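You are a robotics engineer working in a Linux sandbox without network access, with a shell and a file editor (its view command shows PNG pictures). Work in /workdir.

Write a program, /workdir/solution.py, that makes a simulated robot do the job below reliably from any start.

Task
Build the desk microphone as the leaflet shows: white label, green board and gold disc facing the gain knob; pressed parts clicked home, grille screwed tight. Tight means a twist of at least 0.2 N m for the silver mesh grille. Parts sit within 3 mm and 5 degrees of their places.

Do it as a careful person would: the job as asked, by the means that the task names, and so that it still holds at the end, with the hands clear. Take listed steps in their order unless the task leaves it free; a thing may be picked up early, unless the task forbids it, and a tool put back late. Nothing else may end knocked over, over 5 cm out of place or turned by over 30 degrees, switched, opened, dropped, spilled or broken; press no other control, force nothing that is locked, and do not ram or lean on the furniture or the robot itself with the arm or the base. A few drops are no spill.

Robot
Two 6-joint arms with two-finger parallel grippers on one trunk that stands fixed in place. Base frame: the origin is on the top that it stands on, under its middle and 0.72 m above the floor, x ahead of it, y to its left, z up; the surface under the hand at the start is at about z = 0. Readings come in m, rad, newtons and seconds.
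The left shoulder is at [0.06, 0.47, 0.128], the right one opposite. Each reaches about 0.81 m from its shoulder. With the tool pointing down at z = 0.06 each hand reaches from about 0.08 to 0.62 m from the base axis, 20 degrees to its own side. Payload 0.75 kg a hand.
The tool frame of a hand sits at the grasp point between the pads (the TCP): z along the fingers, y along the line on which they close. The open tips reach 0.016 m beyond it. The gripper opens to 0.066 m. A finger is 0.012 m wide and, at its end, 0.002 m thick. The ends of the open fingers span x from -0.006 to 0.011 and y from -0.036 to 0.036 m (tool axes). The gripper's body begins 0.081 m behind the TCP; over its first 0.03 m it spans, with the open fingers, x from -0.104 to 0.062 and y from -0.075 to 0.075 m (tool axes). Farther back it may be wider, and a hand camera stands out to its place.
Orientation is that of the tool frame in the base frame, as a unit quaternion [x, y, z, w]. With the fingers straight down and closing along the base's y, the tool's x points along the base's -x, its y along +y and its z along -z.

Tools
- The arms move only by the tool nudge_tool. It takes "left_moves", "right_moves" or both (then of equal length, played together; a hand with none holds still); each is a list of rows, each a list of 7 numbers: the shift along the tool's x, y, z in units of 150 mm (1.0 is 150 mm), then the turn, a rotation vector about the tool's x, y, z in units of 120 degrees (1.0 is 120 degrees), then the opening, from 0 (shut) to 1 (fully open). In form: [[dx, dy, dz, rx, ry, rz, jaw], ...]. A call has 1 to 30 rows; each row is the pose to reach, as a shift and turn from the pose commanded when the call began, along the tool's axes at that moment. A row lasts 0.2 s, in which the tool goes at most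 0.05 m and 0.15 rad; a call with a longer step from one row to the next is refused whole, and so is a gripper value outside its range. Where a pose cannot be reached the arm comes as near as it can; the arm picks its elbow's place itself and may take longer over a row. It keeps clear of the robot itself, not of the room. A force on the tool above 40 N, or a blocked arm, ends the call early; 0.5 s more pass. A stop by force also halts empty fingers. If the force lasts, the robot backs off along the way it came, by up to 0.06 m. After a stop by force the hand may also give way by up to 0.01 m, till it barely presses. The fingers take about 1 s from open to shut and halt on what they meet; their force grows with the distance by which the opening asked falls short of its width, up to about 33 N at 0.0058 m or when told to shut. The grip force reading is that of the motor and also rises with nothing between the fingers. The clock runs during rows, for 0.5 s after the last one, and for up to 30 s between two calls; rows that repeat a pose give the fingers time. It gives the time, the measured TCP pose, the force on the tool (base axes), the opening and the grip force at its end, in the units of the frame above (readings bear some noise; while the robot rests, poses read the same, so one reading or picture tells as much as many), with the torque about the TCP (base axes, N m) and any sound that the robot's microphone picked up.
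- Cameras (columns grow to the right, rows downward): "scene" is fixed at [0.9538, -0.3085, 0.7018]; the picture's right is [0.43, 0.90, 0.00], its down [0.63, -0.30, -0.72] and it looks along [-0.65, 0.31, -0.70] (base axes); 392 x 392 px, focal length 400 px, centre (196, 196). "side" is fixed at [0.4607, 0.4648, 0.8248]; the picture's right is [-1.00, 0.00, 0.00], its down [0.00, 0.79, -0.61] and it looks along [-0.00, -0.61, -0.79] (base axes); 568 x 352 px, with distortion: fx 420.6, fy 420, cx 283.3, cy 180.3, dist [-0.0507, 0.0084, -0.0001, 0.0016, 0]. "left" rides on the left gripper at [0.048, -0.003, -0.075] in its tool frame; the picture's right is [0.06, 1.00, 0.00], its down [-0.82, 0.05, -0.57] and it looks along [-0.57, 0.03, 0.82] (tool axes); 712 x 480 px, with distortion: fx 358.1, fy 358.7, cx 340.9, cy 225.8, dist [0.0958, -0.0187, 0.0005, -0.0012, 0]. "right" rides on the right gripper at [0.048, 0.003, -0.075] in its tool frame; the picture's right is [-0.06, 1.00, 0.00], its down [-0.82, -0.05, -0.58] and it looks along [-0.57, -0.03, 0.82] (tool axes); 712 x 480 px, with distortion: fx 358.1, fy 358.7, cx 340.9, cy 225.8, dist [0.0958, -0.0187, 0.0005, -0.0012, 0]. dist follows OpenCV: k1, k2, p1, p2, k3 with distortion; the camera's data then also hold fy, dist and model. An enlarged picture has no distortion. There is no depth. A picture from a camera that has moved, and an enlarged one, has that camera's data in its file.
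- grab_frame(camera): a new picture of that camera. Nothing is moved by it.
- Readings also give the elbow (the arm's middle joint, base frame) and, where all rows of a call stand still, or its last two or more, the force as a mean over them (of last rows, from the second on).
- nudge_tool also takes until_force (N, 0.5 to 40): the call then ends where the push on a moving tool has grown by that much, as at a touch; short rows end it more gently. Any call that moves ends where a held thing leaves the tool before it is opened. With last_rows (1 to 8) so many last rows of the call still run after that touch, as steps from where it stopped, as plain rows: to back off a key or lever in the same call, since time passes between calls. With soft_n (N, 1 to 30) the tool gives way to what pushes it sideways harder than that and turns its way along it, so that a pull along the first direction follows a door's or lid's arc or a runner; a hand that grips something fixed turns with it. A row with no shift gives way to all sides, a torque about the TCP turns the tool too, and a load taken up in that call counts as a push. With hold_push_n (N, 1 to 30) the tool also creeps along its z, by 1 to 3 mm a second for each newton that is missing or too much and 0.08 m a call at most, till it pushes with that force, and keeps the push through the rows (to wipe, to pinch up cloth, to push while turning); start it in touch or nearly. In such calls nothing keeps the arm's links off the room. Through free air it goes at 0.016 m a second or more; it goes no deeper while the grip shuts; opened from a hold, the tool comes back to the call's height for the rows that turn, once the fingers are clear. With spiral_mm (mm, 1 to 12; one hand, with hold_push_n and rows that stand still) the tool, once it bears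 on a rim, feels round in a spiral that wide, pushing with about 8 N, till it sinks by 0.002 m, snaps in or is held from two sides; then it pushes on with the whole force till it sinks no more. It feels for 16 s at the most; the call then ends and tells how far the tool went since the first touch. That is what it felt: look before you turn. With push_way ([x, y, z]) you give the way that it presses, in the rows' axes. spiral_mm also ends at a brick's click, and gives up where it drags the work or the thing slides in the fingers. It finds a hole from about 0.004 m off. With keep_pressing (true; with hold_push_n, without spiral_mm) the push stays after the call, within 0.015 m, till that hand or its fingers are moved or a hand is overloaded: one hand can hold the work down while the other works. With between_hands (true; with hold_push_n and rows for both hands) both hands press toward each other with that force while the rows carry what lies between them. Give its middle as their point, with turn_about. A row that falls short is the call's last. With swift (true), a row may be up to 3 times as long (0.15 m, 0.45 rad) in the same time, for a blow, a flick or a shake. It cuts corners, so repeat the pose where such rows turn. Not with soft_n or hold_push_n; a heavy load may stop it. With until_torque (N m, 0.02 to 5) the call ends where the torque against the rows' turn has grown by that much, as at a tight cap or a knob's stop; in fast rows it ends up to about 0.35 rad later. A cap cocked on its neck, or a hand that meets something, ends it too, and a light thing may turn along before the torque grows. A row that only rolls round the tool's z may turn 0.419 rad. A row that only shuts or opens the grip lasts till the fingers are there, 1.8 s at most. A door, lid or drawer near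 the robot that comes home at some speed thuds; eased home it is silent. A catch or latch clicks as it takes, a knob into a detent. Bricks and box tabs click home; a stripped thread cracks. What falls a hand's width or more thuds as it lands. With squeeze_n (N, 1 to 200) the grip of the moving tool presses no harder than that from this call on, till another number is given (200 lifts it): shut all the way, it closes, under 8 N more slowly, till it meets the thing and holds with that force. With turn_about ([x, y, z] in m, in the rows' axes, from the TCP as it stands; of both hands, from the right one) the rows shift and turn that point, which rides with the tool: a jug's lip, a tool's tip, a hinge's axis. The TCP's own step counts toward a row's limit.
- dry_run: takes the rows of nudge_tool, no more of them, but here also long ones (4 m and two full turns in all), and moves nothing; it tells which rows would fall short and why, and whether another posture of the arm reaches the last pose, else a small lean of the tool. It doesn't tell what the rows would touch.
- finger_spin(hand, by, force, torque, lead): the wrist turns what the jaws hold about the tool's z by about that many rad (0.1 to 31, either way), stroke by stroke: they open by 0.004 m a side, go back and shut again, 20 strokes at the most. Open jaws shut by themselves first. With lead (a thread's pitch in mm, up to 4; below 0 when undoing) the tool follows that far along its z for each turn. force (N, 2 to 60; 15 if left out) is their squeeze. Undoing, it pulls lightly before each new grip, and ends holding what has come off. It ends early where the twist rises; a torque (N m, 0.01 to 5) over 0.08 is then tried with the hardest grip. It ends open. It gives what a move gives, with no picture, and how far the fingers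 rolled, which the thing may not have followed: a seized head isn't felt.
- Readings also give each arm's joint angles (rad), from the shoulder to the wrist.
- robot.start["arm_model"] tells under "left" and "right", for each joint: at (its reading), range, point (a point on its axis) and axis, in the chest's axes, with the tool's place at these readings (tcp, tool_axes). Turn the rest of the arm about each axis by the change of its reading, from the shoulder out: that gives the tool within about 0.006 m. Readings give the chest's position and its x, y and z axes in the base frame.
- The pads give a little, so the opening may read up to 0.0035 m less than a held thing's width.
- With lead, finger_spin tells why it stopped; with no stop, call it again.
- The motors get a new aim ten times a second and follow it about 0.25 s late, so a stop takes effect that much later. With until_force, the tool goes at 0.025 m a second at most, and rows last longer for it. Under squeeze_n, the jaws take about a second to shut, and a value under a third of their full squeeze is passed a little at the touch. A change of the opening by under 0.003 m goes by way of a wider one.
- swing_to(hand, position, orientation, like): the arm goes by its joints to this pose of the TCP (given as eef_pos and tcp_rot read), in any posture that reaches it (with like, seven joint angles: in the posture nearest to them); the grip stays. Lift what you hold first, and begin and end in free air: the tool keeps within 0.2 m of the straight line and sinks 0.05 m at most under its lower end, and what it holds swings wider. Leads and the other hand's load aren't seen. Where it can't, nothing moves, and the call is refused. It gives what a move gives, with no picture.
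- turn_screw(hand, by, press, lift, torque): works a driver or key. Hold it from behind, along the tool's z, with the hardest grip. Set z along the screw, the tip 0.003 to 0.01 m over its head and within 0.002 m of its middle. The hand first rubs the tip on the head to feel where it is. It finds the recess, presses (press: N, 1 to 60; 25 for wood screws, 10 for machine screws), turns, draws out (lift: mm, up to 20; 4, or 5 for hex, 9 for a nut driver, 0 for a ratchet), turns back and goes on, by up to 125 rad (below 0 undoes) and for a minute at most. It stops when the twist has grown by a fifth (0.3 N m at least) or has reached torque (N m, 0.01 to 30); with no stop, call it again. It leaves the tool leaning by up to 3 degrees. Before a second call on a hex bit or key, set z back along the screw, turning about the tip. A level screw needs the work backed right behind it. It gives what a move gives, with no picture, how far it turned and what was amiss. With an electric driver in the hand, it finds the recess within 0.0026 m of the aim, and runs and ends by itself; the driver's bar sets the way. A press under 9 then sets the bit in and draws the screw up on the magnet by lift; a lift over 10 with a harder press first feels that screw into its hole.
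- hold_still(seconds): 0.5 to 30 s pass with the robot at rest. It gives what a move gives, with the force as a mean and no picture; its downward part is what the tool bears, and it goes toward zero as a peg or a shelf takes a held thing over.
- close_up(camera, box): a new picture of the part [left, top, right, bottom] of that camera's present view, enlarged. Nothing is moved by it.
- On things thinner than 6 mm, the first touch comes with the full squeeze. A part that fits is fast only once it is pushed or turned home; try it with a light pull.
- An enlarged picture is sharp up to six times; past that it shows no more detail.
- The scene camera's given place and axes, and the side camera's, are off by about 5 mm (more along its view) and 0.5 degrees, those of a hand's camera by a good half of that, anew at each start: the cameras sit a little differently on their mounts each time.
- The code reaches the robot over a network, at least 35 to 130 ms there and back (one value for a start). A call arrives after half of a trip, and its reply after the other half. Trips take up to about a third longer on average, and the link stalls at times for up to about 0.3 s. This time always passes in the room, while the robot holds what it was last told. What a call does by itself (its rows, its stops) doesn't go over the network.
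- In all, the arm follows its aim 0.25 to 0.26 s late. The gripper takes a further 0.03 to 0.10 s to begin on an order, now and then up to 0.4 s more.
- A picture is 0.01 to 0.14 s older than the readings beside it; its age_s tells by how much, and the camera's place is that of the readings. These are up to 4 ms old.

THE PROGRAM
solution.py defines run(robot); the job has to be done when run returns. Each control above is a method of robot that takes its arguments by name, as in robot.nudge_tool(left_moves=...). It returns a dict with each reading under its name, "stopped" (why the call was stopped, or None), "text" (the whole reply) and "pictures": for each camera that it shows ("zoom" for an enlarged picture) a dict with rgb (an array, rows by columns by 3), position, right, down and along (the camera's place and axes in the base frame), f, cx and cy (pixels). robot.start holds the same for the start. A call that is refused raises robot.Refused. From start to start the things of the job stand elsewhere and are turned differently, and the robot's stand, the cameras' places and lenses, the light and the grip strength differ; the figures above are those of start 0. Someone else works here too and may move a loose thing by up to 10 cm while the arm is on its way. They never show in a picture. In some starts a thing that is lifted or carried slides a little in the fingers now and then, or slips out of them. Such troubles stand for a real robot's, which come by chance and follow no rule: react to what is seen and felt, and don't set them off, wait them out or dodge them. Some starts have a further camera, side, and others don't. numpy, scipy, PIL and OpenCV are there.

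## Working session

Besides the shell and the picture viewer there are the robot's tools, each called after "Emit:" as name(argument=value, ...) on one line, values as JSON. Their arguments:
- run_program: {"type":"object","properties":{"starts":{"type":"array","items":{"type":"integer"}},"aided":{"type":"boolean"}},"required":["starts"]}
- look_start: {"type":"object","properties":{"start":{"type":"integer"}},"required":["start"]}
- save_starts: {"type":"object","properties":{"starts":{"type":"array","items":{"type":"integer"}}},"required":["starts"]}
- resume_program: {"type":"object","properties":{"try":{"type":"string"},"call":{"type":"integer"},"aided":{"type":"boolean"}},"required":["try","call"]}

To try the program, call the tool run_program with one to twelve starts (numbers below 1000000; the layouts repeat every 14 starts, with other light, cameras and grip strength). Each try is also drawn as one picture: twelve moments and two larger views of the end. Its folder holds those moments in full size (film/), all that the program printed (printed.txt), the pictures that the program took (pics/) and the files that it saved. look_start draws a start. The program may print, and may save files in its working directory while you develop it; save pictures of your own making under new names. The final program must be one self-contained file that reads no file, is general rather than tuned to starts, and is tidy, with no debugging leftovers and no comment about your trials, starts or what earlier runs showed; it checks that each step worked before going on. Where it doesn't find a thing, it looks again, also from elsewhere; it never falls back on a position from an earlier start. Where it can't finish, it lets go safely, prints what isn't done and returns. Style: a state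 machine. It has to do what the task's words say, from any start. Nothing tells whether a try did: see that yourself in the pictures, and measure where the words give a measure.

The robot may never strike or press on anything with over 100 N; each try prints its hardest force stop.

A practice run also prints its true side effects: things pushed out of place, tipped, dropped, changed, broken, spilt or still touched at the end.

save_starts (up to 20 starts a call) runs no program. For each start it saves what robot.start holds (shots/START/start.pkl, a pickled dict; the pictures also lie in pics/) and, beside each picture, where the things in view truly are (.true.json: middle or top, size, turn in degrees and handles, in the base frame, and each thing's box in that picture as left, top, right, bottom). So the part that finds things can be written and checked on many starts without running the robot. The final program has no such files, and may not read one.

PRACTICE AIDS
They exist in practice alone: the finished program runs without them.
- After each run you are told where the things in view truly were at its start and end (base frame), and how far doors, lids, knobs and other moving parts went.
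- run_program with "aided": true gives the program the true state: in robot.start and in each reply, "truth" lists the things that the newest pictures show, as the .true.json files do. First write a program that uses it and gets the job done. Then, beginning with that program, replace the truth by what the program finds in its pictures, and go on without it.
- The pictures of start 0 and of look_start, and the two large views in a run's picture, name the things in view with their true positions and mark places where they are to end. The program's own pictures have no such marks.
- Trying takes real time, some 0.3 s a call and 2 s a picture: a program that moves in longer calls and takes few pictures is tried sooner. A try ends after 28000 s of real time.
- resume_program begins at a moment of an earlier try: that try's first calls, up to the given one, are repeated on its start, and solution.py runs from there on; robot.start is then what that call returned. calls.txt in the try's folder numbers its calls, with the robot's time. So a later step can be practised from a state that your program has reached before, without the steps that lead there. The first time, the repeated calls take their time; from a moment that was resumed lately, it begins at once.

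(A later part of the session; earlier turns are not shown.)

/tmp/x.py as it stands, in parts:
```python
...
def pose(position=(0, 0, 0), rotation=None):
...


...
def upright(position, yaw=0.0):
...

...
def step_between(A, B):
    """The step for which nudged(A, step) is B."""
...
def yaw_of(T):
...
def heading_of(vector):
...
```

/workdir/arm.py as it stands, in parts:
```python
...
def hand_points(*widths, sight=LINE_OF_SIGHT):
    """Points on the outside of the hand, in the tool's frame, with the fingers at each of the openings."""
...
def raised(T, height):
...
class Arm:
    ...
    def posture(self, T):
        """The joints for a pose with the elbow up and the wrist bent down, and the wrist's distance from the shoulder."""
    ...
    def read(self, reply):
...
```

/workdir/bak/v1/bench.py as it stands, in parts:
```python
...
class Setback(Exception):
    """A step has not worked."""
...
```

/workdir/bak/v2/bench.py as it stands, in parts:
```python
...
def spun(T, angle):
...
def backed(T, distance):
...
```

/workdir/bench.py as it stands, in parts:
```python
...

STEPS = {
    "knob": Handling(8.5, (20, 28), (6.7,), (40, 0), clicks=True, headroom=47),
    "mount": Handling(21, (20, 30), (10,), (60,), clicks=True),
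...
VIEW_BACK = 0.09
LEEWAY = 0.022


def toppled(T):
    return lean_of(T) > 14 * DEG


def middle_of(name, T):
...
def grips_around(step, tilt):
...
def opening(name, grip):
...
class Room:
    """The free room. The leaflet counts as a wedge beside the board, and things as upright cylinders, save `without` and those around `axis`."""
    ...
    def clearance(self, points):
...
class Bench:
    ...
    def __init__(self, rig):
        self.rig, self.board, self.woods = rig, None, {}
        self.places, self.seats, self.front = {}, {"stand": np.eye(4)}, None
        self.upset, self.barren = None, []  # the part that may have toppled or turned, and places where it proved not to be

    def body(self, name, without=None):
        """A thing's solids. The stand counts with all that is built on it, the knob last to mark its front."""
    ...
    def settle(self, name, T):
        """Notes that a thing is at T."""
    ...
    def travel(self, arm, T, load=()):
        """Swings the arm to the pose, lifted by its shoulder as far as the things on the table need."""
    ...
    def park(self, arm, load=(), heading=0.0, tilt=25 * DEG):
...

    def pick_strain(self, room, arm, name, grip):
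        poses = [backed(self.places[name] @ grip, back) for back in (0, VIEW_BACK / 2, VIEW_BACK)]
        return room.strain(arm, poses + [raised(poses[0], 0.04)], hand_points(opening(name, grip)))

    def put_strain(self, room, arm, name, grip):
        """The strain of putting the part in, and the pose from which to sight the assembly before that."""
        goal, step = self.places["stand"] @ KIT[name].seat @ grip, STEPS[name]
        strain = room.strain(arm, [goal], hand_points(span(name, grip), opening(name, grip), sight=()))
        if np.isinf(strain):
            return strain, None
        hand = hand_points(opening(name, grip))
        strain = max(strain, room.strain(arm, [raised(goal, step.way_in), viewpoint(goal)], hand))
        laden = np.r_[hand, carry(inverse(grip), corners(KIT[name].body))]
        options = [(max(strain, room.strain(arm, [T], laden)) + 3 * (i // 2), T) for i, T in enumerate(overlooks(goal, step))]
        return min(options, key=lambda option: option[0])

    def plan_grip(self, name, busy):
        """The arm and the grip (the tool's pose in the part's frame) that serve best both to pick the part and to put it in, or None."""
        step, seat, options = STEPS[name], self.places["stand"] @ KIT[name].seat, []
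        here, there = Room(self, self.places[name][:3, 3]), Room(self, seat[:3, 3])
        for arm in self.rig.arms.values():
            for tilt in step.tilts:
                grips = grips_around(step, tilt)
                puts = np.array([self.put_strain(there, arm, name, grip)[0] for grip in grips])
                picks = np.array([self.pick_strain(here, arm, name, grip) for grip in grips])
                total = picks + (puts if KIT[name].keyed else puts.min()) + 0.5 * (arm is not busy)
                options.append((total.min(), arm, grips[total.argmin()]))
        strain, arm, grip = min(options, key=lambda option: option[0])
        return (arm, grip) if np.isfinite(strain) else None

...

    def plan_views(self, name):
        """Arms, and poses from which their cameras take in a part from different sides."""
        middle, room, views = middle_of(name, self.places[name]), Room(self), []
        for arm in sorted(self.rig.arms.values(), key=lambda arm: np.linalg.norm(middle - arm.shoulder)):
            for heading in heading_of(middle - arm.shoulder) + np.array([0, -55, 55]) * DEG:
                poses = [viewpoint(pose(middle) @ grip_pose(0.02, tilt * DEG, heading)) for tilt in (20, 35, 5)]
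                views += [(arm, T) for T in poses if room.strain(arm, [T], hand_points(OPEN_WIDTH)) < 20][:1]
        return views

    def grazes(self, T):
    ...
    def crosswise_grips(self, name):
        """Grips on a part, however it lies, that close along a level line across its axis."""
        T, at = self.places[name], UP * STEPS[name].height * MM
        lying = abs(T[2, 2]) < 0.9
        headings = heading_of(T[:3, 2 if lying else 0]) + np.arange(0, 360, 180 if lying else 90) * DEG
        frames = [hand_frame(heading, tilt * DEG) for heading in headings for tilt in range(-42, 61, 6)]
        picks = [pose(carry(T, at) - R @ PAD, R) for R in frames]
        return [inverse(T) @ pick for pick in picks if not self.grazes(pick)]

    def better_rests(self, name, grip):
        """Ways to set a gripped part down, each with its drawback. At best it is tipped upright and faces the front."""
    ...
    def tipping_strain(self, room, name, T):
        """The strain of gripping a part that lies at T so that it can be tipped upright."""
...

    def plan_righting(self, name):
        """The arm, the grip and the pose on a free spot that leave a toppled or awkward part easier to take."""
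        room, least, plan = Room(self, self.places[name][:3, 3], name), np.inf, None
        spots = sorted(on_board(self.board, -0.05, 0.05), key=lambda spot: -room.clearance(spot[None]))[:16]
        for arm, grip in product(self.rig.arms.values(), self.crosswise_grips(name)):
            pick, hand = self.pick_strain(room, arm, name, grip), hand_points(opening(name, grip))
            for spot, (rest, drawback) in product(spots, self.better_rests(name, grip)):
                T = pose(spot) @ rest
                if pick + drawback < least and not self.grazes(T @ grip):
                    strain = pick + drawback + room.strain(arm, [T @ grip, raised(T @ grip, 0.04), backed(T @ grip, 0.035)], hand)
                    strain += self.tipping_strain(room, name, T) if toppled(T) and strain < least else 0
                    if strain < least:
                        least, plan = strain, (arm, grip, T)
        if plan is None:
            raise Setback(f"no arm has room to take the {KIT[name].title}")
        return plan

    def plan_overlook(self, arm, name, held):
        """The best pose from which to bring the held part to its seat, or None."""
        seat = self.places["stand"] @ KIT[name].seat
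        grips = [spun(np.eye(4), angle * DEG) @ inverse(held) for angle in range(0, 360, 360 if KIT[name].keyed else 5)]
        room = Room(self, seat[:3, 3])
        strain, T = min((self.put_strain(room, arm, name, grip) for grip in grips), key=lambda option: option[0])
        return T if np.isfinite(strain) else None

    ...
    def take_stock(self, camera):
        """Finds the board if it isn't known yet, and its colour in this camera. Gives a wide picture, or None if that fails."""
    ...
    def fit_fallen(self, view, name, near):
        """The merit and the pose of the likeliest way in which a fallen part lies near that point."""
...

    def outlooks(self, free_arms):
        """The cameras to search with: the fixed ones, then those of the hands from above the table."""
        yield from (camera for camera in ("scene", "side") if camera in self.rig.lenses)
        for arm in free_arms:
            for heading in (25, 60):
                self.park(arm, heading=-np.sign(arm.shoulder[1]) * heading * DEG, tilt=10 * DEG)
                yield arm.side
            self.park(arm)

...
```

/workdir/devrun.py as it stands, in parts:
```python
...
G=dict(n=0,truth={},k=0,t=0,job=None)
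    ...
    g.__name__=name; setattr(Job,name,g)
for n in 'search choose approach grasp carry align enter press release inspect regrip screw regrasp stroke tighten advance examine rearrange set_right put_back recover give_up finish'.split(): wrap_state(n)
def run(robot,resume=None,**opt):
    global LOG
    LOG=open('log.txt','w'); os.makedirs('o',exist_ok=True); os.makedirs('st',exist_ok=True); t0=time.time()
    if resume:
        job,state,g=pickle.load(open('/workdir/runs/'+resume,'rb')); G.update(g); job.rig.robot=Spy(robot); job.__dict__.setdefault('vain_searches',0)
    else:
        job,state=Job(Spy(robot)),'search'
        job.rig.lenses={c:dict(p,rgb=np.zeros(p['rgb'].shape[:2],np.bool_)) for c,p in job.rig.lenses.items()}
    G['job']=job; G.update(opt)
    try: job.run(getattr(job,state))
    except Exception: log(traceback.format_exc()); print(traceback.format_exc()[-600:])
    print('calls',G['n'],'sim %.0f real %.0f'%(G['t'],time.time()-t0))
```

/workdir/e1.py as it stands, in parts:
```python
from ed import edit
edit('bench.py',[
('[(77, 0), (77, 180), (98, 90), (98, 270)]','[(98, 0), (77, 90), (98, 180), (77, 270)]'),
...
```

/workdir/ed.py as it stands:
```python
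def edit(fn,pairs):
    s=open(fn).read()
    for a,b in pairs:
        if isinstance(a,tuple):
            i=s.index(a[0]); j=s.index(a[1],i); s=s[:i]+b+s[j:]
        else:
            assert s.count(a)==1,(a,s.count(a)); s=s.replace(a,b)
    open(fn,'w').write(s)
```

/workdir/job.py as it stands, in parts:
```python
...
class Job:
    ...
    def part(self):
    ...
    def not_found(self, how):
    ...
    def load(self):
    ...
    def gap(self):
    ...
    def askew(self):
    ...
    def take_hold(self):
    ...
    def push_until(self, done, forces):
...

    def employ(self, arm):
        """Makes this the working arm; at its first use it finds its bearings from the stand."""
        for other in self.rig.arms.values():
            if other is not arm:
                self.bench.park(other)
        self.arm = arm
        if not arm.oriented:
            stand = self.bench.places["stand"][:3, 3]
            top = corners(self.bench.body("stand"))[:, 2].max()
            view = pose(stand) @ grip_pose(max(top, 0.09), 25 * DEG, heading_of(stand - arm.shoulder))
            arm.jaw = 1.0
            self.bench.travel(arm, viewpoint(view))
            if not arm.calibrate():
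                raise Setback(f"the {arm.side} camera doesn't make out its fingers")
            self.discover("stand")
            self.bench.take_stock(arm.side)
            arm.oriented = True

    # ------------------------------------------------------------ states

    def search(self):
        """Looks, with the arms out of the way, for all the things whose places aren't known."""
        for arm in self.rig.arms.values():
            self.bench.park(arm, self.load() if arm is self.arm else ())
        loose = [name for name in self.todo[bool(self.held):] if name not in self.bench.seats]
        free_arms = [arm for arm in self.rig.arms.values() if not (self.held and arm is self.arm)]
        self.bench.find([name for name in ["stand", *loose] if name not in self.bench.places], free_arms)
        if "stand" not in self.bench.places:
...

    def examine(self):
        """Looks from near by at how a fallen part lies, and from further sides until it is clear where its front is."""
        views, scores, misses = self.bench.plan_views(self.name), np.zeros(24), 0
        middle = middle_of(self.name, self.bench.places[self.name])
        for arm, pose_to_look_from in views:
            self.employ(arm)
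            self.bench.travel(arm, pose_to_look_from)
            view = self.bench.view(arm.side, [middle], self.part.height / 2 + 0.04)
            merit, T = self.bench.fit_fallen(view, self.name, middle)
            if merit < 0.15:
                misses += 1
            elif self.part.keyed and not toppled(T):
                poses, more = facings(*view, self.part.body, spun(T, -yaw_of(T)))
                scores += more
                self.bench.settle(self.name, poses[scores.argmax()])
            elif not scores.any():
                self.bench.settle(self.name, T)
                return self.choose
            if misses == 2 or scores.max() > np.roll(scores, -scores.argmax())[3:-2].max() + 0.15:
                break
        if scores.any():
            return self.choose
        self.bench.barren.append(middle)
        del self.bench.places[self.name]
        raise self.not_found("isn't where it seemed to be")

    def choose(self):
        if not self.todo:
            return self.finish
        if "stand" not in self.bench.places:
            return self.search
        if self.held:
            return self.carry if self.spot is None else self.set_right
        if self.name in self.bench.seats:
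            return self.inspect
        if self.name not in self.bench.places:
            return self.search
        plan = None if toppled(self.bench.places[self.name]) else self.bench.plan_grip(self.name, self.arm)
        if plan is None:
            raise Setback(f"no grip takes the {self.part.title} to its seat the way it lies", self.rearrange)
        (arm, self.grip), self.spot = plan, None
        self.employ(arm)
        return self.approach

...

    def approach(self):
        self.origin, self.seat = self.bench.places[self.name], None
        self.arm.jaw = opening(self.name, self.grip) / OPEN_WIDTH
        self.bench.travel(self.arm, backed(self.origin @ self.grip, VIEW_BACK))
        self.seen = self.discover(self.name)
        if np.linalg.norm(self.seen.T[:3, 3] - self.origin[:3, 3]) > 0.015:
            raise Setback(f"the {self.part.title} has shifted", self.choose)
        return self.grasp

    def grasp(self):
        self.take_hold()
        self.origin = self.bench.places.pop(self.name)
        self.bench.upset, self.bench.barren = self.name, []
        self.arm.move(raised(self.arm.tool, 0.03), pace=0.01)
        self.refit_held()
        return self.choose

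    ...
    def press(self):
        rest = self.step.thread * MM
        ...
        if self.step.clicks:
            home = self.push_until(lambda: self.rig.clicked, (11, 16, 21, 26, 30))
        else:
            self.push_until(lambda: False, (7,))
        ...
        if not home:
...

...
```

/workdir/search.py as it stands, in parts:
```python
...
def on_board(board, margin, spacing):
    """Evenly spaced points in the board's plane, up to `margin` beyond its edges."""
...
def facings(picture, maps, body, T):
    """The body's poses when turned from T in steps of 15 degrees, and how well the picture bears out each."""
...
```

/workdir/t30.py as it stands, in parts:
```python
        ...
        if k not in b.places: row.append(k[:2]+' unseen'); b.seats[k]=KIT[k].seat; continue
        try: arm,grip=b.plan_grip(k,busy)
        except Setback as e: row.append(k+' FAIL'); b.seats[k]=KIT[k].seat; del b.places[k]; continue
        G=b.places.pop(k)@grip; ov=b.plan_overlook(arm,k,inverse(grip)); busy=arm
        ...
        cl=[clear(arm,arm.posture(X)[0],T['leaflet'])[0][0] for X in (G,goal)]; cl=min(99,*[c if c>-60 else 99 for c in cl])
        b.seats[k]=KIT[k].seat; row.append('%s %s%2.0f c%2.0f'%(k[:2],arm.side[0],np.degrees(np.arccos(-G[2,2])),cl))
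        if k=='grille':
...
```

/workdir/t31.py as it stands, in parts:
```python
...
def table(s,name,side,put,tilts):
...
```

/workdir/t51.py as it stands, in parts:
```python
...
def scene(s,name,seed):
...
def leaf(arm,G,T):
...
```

```bash
cd /workdir && cat > e2.py <<'E'
from ed import edit
edit('bench.py',[
('''STEPS = {
''','''class Plan(NamedTuple):
    """How to pick a part: the arm, the tool's pose in the part's frame, and where to set it down if it isn't to be put in yet."""
    strain: float = np.inf
    arm: Arm = None
    grip: np.ndarray = None
    spot: np.ndarray = None


STEPS = {
'''),
('''        self.upset, self.barren = None, []  # the part that may have toppled or turned, and places where it proved not to be
''','''        self.upset, self.barren = None, []  # the part that may have toppled or turned, and places where it proved not to be
        self.tried = []  # the poses of picks that haven't worked
'''),
(('    def pick_strain','    def put_strain'),'''    def pick_strain(self, room, arm, name, T, grip):
        """The strain of picking a part that lies at T. A pick like one that has failed counts as harder."""
        poses = [backed(T @ grip, back) for back in (0, VIEW_BACK / 2, VIEW_BACK)]
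        failures = sum(np.linalg.norm(step_between(poses[0], other) * (10, 10, 10, 1, 1, 1)) < 0.25 for other in self.tried)
        return room.strain(arm, poses + [raised(poses[0], 0.04)], hand_points(opening(name, grip))) + 8 * failures

'''),
(('    def plan_grip','    def plan_views'),'''    def ways_in(self, name):
        """The arms and grips that can put a part in, with the strain beyond that of the best. A round part can be turned on the way."""
        room, plans = Room(self, (self.places["stand"] @ KIT[name].seat)[:3, 3]), []
        for arm, tilt in product(self.rig.arms.values(), STEPS[name].tilts):
            grips = grips_around(STEPS[name], tilt)
            strains = [self.put_strain(room, arm, name, grip)[0] for grip in grips]
            plans += [Plan(strain if KIT[name].keyed else min(strains), arm, grip) for strain, grip in zip(strains, grips)]
        least = easiest(plans).strain
        return [plan._replace(strain=plan.strain - least) for plan in plans if np.isfinite(plan.strain)]

    def plan_grip(self, name, T, ways_in, busy=None):
        """Of the ways in, the one that serves best for a part that stands at T."""
        room = Room(self, T[:3, 3], name)
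        return easiest(Plan(strain + self.pick_strain(room, arm, name, T, grip) + 0.5 * (arm is not busy), arm, grip) for strain, arm, grip, _ in ways_in)

    def plan_pick(self, name, busy):
        """A part goes straight to its seat, unless it has toppled or can be picked with far less strain in another way."""
        ways_in, T = self.ways_in(name), self.places[name]
        plan = Plan() if toppled(T) else self.plan_grip(name, T, ways_in, busy)
        other = self.plan_righting(name, ways_in) if plan.strain > AWKWARD else Plan()
        return other if other.strain + 5 < plan.strain else plan

    def plan_regrip(self, arm, name):
        """The grip that serves best for a part that is on the stand already."""
        room = Room(self, (self.places["stand"] @ KIT[name].seat)[:3, 3])
        grips = [grip for tilt in STEPS[name].tilts for grip in grips_around(STEPS[name], tilt)]
        return min(grips, key=lambda grip: self.put_strain(room, arm, name, grip)[0])

'''),
('''        headings = heading_of(T[:3, 2 if lying else 0]) + np.arange(0, 360, 180 if lying else 90) * DEG
''','''        spacing = 180 if lying else 90 if toppled(T) else STEPS[name].spacing
        headings = heading_of(T[:3, 2 if lying else 0]) + np.arange(0, 360, spacing) * DEG
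'''),
(('    def plan_righting','    def plan_overlook'),'''    def plan_righting(self, name, ways_in):
        """The pick, and the pose on a free spot, that leave a toppled or awkward part easier to take."""
        place = self.places[name]
        room, least, plan = Room(self, place[:3, 3], name), np.inf, Plan()
        spots = sorted(on_board(self.board, -0.05, 0.05), key=lambda spot: -room.clearance(spot[None]))[:20]
        onward = [min(self.plan_grip(name, upright(spot, self.front), ways_in).strain, 60) for spot in spots]
        picks = [Plan(self.pick_strain(room, arm, name, place, grip), arm, grip) for grip in self.crosswise_grips(name) for arm in self.rig.arms.values()]
        for pick, arm, grip, _ in sorted(picks, key=lambda option: option.strain)[:80]:
            hand = hand_points(opening(name, grip))
            for (rest, drawback), (spot, later) in product(self.better_rests(name, grip), zip(spots, onward)):
                T = pose(spot) @ rest
                strain = pick + drawback + (min(onward) if toppled(T) else later)
                if strain < least and not self.grazes(T @ grip):
                    strain += room.strain(arm, [T @ grip, raised(T @ grip, 0.04), backed(T @ grip, 0.035)], hand)
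                    strain += self.tipping_strain(room, name, T) if toppled(T) and strain < least else 0
                    if strain < least:
                        least, plan = strain, Plan(pick, arm, grip, T)
        return plan

'''),
('''def toppled(T):''','''def easiest(plans):
    return min(plans, key=lambda plan: plan.strain, default=Plan())


def toppled(T):'''),
('''LEEWAY = 0.022
''','''LEEWAY = 0.022
AWKWARD = 14  # the strain from which on a part may be worth moving first
'''),
('''    def outlooks(self, free_arms):
        """The cameras to search with: the fixed ones, then those of the hands from above the table."""
        yield from (camera for camera in ("scene", "side") if camera in self.rig.lenses)
''','''    def outlooks(self, free_arms=()):
        """The cameras to search with: the fixed ones, then those of the free hands from above the table."""
        yield from (camera for camera in ("scene", "side") if camera in self.rig.lenses)
'''),
])
edit('job.py',[
(('    def examine','    def choose'),'''    def closer_looks(self):
        """The cameras that take in the part: those of the hands from several sides, then the fixed ones."""
        for arm, T in self.bench.plan_views(self.name):
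            self.employ(arm)
            self.bench.travel(arm, T)
            yield arm.side
        self.park_arms()
        yield from (camera for camera in self.bench.outlooks() if self.bench.take_stock(camera))

    def examine(self):
        """Looks closely at how a fallen part lies, and from further sides until it is clear where its front is."""
        middle, scores, misses = middle_of(self.name, self.bench.places[self.name]), np.zeros(24), 0
        for camera in self.closer_looks():
            view = self.bench.view(camera, [middle], self.part.height / 2 + 0.04)
            merit, T = self.bench.fit_fallen(view, self.name, middle)
            if merit < 0.15:
                misses += 1
            elif self.part.keyed and not toppled(T):
                poses, more = facings(*view, self.part.body, spun(T, -yaw_of(T)))
                scores += more
                self.bench.settle(self.name, poses[scores.argmax()])
            elif not scores.any():
                self.bench.settle(self.name, T)
                return self.choose
            if (misses == 2 and not scores.any()) or scores.max() > np.roll(scores, -scores.argmax())[3:-2].max() + 0.25:
                break
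        if scores.any():
            return self.choose
        self.bench.barren.append(middle)
        del self.bench.places[self.name]
        raise self.not_found("isn't where it seemed to be")

'''),
(('        plan = None if toppled','    def approach'),'''        strain, arm, self.grip, self.spot = self.bench.plan_pick(self.name, self.arm)
        if np.isinf(strain):
            raise Setback(f"no arm has room to take the {self.part.title}", self.examine)
        self.employ(arm)
        if self.spot is not None:
            raise Setback(f"the {self.part.title} has to be set down in a better way first", self.approach)
        return self.approach

'''),
('''        self.take_hold()
        self.origin = self.bench.places.pop(self.name)
        self.bench.upset, self.bench.barren = self.name, []
''','''        self.bench.tried.append(self.bench.places[self.name] @ self.grip)
        self.take_hold()
        self.origin = self.bench.places.pop(self.name)
        self.bench.upset, self.bench.barren, self.bench.tried = self.name, [], []
'''),
('''            home = self.push_until(lambda: self.rig.clicked, (11, 16, 21, 26, 30))
''','''            home = self.push_until(lambda: self.rig.clicked, (11, 16, 21, 26, 30)) or (self.gap() < 2.2 * MM and not self.askew())
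            self.rig.clicked = home  # a snap can go unheard
'''),
('''        for arm in self.rig.arms.values():
            self.bench.park(arm, self.load() if arm is self.arm else ())
        loose''','''        self.park_arms()
        loose'''),
('''        for arm in self.rig.arms.values():
            self.bench.park(arm)
        return self.report''','''        self.park_arms()
        return self.report'''),
('''    def employ(self, arm):''','''    def park_arms(self):
        for arm in self.rig.arms.values():
            self.bench.park(arm, self.load() if arm is self.arm else ())

    def employ(self, arm):'''),
])
s=open('job.py').read()
i=s.index('    def closer_looks'); j=s.index('    def examine'); blk=s[i:j]; s=s[:i]+s[j:]
s=s.replace('    # ------------------------------------------------------------ states\n',blk+'    # ------------------------------------------------------------ states\n'); open('job.py','w').write(s)
edit('devrun.py',[('examine rearrange set_right','examine set_right'),("job.__dict__.setdefault('vain_searches',0)","job.bench.__dict__.setdefault('tried',[])")])
edit('t30.py',[("try: arm,grip=b.plan_grip(k,busy)\n        except Setback as e: row.append(k+' FAIL'); b.seats[k]=KIT[k].seat; del b.places[k]; continue","st,arm,grip,spot=b.plan_pick(k,busy)\n        if spot is not None or arm is None: row.append(k+' REARRANGE'); b.seats[k]=KIT[k].seat; del b.places[k]; continue"),
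("row.append('%s %s%2.0f c%2.0f'%(k[:2],arm.side[0],np.degrees(np.arccos(-G[2,2])),cl))","row.append('%s %s%2.0f c%2.0f s%.0f'%(k[:2],arm.side[0],np.degrees(np.arccos(-G[2,2])),cl,st))")])
E
python3 e2.py && python3 t30.py > o4.txt; cat o4.txt; sed -E 's/ s[0-9]+//g' o4.txt | diff - o3.txt && echo same
cat > t52.py <<'E'
from t51 import *
def two(r):
    a=r[0]; b,T=scene(*a); name=a[1]; P=b.places[name]; t=time.time()
    line='%s %s at %s direct s%.0f c%.0f'%(a[0],name,r[3].round(3),r[1],r[2])
    st,arm,g,spot=b.plan_pick(name,None); dt=time.time()-t
    if np.isinf(st): return line+' NONE'
    line+=' -> %s t%.0f s%.0f c%.0f r%.3f (%.0fs)'%(arm.side[0],np.degrees(np.arccos(-(P@g)[2,2])),st,leaf(arm,P@g,T),arm.posture(P@g)[1],dt)
    if spot is not None:
        b.places[name]=spot; s2,a2,g2,sp2=b.plan_pick(name,arm); line+=' spot %s c%.0f clear %.0f then %s s%.0f c%.0f %s'%(spot[:2,3].round(2),leaf(arm,spot@g,T),(Room(b,None,name).clearance(spot[None,:3,3]+UP*.02) if 0 else (np.hypot(*(Room(b,None,name).posts[2:,:2]-spot[:2,3]).T)-Room(b,None,name).posts[2:,2]).min()-KIT[name].radius)/MM,a2.side[0],s2,leaf(a2,spot@g2,T),'AGAIN' if sp2 is not None else '')
    return line
if __name__=='__main__':
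    res=[r for r in pickle.load(open('mc.pkl','rb')) if r[2]<2]
    print('\n'.join(Pool(2).map(two,res,1)))
E
timeout 500 python3 t52.py
```

```text
 0 kn r28 c31 s11 | mo r20 c83 s0 | ch r18 c86 s0 | tu r32 c26 s4 | ri l30 c99 s4 | ca r15 c68 s1 | gr r32 c60 s0 | SCREW r0 r0.562 c52 | fo l40 c99 s2
 2 kn r28 c37 s11 | mo r20 c89 s0 | ch r18 c97 s0 | tu r32 c35 s4 | ri l30 c99 s4 | ca r15 c63 s1 | gr r32 c55 s0 | SCREW r0 r0.563 c53 | fo l40 c99 s2
 4 kn r28 c32 s9 | mo r20 c88 s0 | ch r18 c89 s0 | tu r40 c34 s6 | ri l30 c99 s9 | ca r15 c70 s1 | gr r32 c52 s0 | SCREW r0 r0.564 c53 | fo l40 c99 s4
 5 kn r28 c20 s9 | mo r20 c61 s0 | ch r18 c76 s0 | tu r32 c27 s3 | ri l30 c99 s2 | ca r15 c29 s1 | gr r32 c21 s2 | SCREW r0 r0.572 c25 | fo l40 c99 s1
 8 kn r28 c32 s10 | mo r20 c75 s0 | ch r18 c89 s0 | tu r32 c38 s3 | ri l30 c99 s4 | ca r15 c44 s1 | gr r32 c35 s1 | SCREW r0 r0.566 c41 | fo l40 c99 s2
11 kn r28 c37 s10 | mo r20 c86 s0 | ch r18 c98 s0 | tu r40 c43 s3 | ri l30 c99 s2 | ca r15 c58 s1 | gr r32 c49 s0 | SCREW r0 r0.563 c51 | fo l40 c99 s2
12 kn r28 c15 s9 | mo r20 c68 s0 | ch r18 c74 s0 | tu r40 c21 s3 | ri l30 c99 s3 | ca r15 c38 s1 | gr r32 c31 s2 | SCREW r0 r0.574 c25 | fo l40 c99 s2
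17 kn r28 c30 s9 | mo r20 c72 s0 | ch r18 c88 s0 | tu r40 c43 s3 | ri l30 c99 s4 | ca r15 c40 s1 | gr r32 c33 s1 | SCREW r0 r0.567 c37 | fo l40 c99 s3
21 kn r28 c32 s8 | mo r20 c88 s0 | ch r18 c95 s0 | tu r40 c38 s3 | ri l30 c99 s4 | ca r15 c58 s1 | gr r32 c49 s1 | SCREW r0 r0.574 c42 | fo l40 c99 s2
15 kn r28 c99 s1 | mo l20 c47 s1 | ch l18 c33 s1 | tu r40 c99 s1 | ri l26 c 7 s9 | ca l15 c54 s0 | gr l32 c26 s0 | SCREW l0 r0.573 c22 | fo l40 c14 s4
 6 kn r20 c99 s1 | mo r30 c99 s1 | ch r18 c99 s0 | tu r32 c99 s0 | ri r30 c99 s1 | ca l25 c87 s1 | gr l32 c40 s0 | SCREW r0 r0.588 c484 | fo l32 c31 s2
10 kn r20 c99 s1 | mo r30 c99 s1 | ch r18 c99 s0 | tu r32 c99 s0 | ri r30 c99 s1 | ca l15 c80 s1 | gr l32 c64 s0 | SCREW l0 r0.581 c29 | fo l40 c48 s2
13 kn r20 c99 s1 | mo r20 c99 s0 | ch r18 c99 s0 | tu r32 c99 s0 | ri r30 c99 s0 | ca l25 c99 s2 | gr l32 c65 s0 | SCREW r0 r0.569 c438 | fo l32 c48 s3
23 kn r20 c99 s1 | mo l20 c46 s1 | ch r18 c99 s1 | tu r32 c99 s0 | ri r30 c99 s2 | ca l15 c82 s1 | gr l32 c79 s0 | SCREW l0 r0.580 c32 | fo l40 c56 s3
same
0 knob at [ 0.558 -0.093] direct s25 c-5 -> r t36 s18 c8 r0.511 (7s) spot [0.32 0.02] c55 clear 24 then l s3 c99 
0 knob at [ 0.561 -0.025] direct s98 c-52 -> l t42 s6 c99 r0.579 (6s) spot [0.46 0.03] c99 clear 66 then l s0 c99 
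0 knob at [ 0.56  -0.072] direct s37 c-18 -> l t48 s10 c99 r0.590 (6s) spot [0.46 0.03] c99 clear 66 then l s0 c99 
0 tube at [ 0.635 -0.145] direct s27 c-8 -> r t40 s28 c-8 r0.532 (6s)
5 knob at [ 0.562 -0.072] direct s43 c-24 -> l t48 s10 c99 r0.589 (5s) spot [0.45 0.04] c99 clear 66 then l s0 c99 
5 knob at [ 0.586 -0.085] direct s75 c-42 -> r t42 s33 c-18 r0.529 (5s) spot [ 0.24 -0.02] c32 clear 31 then r s3 c39 
5 tube at [ 0.635 -0.147] direct s27 c-5 -> r t42 s23 c-2 r0.517 (5s) spot [ 0.55 -0.21] c35 clear 164 then r s0 c49 
8 knob at [ 0.592 -0.101] direct s61 c-23 -> r t42 s27 c-5 r0.523 (6s) spot [ 0.25 -0.04] c45 clear 31 then r s3 c52 
8 knob at [ 0.583 -0.049] direct s95 c-51 -> l t48 s24 c99 r0.586 (5s) spot [0.46 0.03] c99 clear 66 then l s0 c99 
8 tube at [ 0.663 -0.165] direct s42 c-8 -> r t48 s33 c2 r0.532 (5s) spot [ 0.53 -0.26] c61 clear 161 then r s0 c64 
8 tube at [ 0.591 -0.086] direct s23 c-2 -> r t40 s24 c-2 r0.526 (5s)
12 knob at [ 0.567 -0.117] direct s25 c-8 -> r t36 s16 c-1 r0.511 (5s) spot [ 0.26 -0.03] c37 clear 32 then r s3 c43 
12 knob at [ 0.521 -0.05 ] direct s21 c-11 -> l t42 s3 c99 r0.563 (5s) spot [0.47 0.03] c99 clear 66 then l s0 c99 
12 knob at [ 0.613 -0.095] direct s96 c-54 -> r t36 s46 c-27 r0.545 (5s) spot [ 0.26 -0.03] c22 clear 32 then r s3 c43 
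21 knob at [ 0.6   -0.097] direct s63 c-29 -> r t42 s33 c-7 r0.531 (6s) spot [ 0.26 -0.04] c51 clear 31 then r s2 c62 
21 knob at [ 0.53  -0.024] direct s45 c-20 -> l t36 s2 c99 r0.568 (5s) spot [0.47 0.03] c99 clear 65 then l s0 c99 
21 knob at [ 0.542 -0.053] direct s35 c-9 -> l t42 s4 c99 r0.578 (5s) spot [0.47 0.03] c99 clear 65 then l s0 c99 
15 chassis at [ 0.284 -0.087] direct s9 c2 -> l t18 s10 c2 r0.565 (1s)
15 ring at [0.568 0.061] direct s51 c-36 -> r t48 s9 c99 r0.584 (7s) spot [ 0.18 -0.04] c99 clear 119 then l s1 c26 
15 ring at [0.542 0.026] direct s53 c-40 -> r t36 s4 c99 r0.577 (7s) spot [ 0.18 -0.04] c99 clear 119 then l s1 c26 
15 ring at [0.61  0.092] direct sinf c-99 -> l t48 s78 c-55 r0.560 (7s) spot [ 0.19 -0.11] c11 clear 160 then r s3 c99 
15 ring at [0.614 0.099] direct sinf c-99 -> l t48 s77 c-53 r0.558 (7s) spot [ 0.19 -0.11] c11 clear 160 then r s3 c99 
15 capsule at [0.471 0.096] direct sinf c-99 -> l t0 s47 c-32 r0.567 (1s) spot [ 0.22 -0.  ] c30 clear 80 then l s1 c57 
15 foam at [0.635 0.129] direct s31 c-27 -> l t54 s25 c-20 r0.519 (8s) spot [0.57 0.22] c22 clear 158 then l s0 c29 
6 chassis at [ 0.077 -0.109] direct sinf c-99 -> r t12 s0 c99 r0.357 (6s) spot [ 0.18 -0.03] c99 clear 27 then r s0 c99 
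23 chassis at [ 0.064 -0.105] direct sinf c-99 -> r t18 s0 c99 r0.339 (6s) spot [ 0.18 -0.02] c99 clear 28 then r s0 c99 
23 ring at [0.543 0.042] direct sinf c-99 -> r t48 s3 c99 r0.564 (8s) spot [ 0.22 -0.26] c99 clear 196 then r s0 c99 
```

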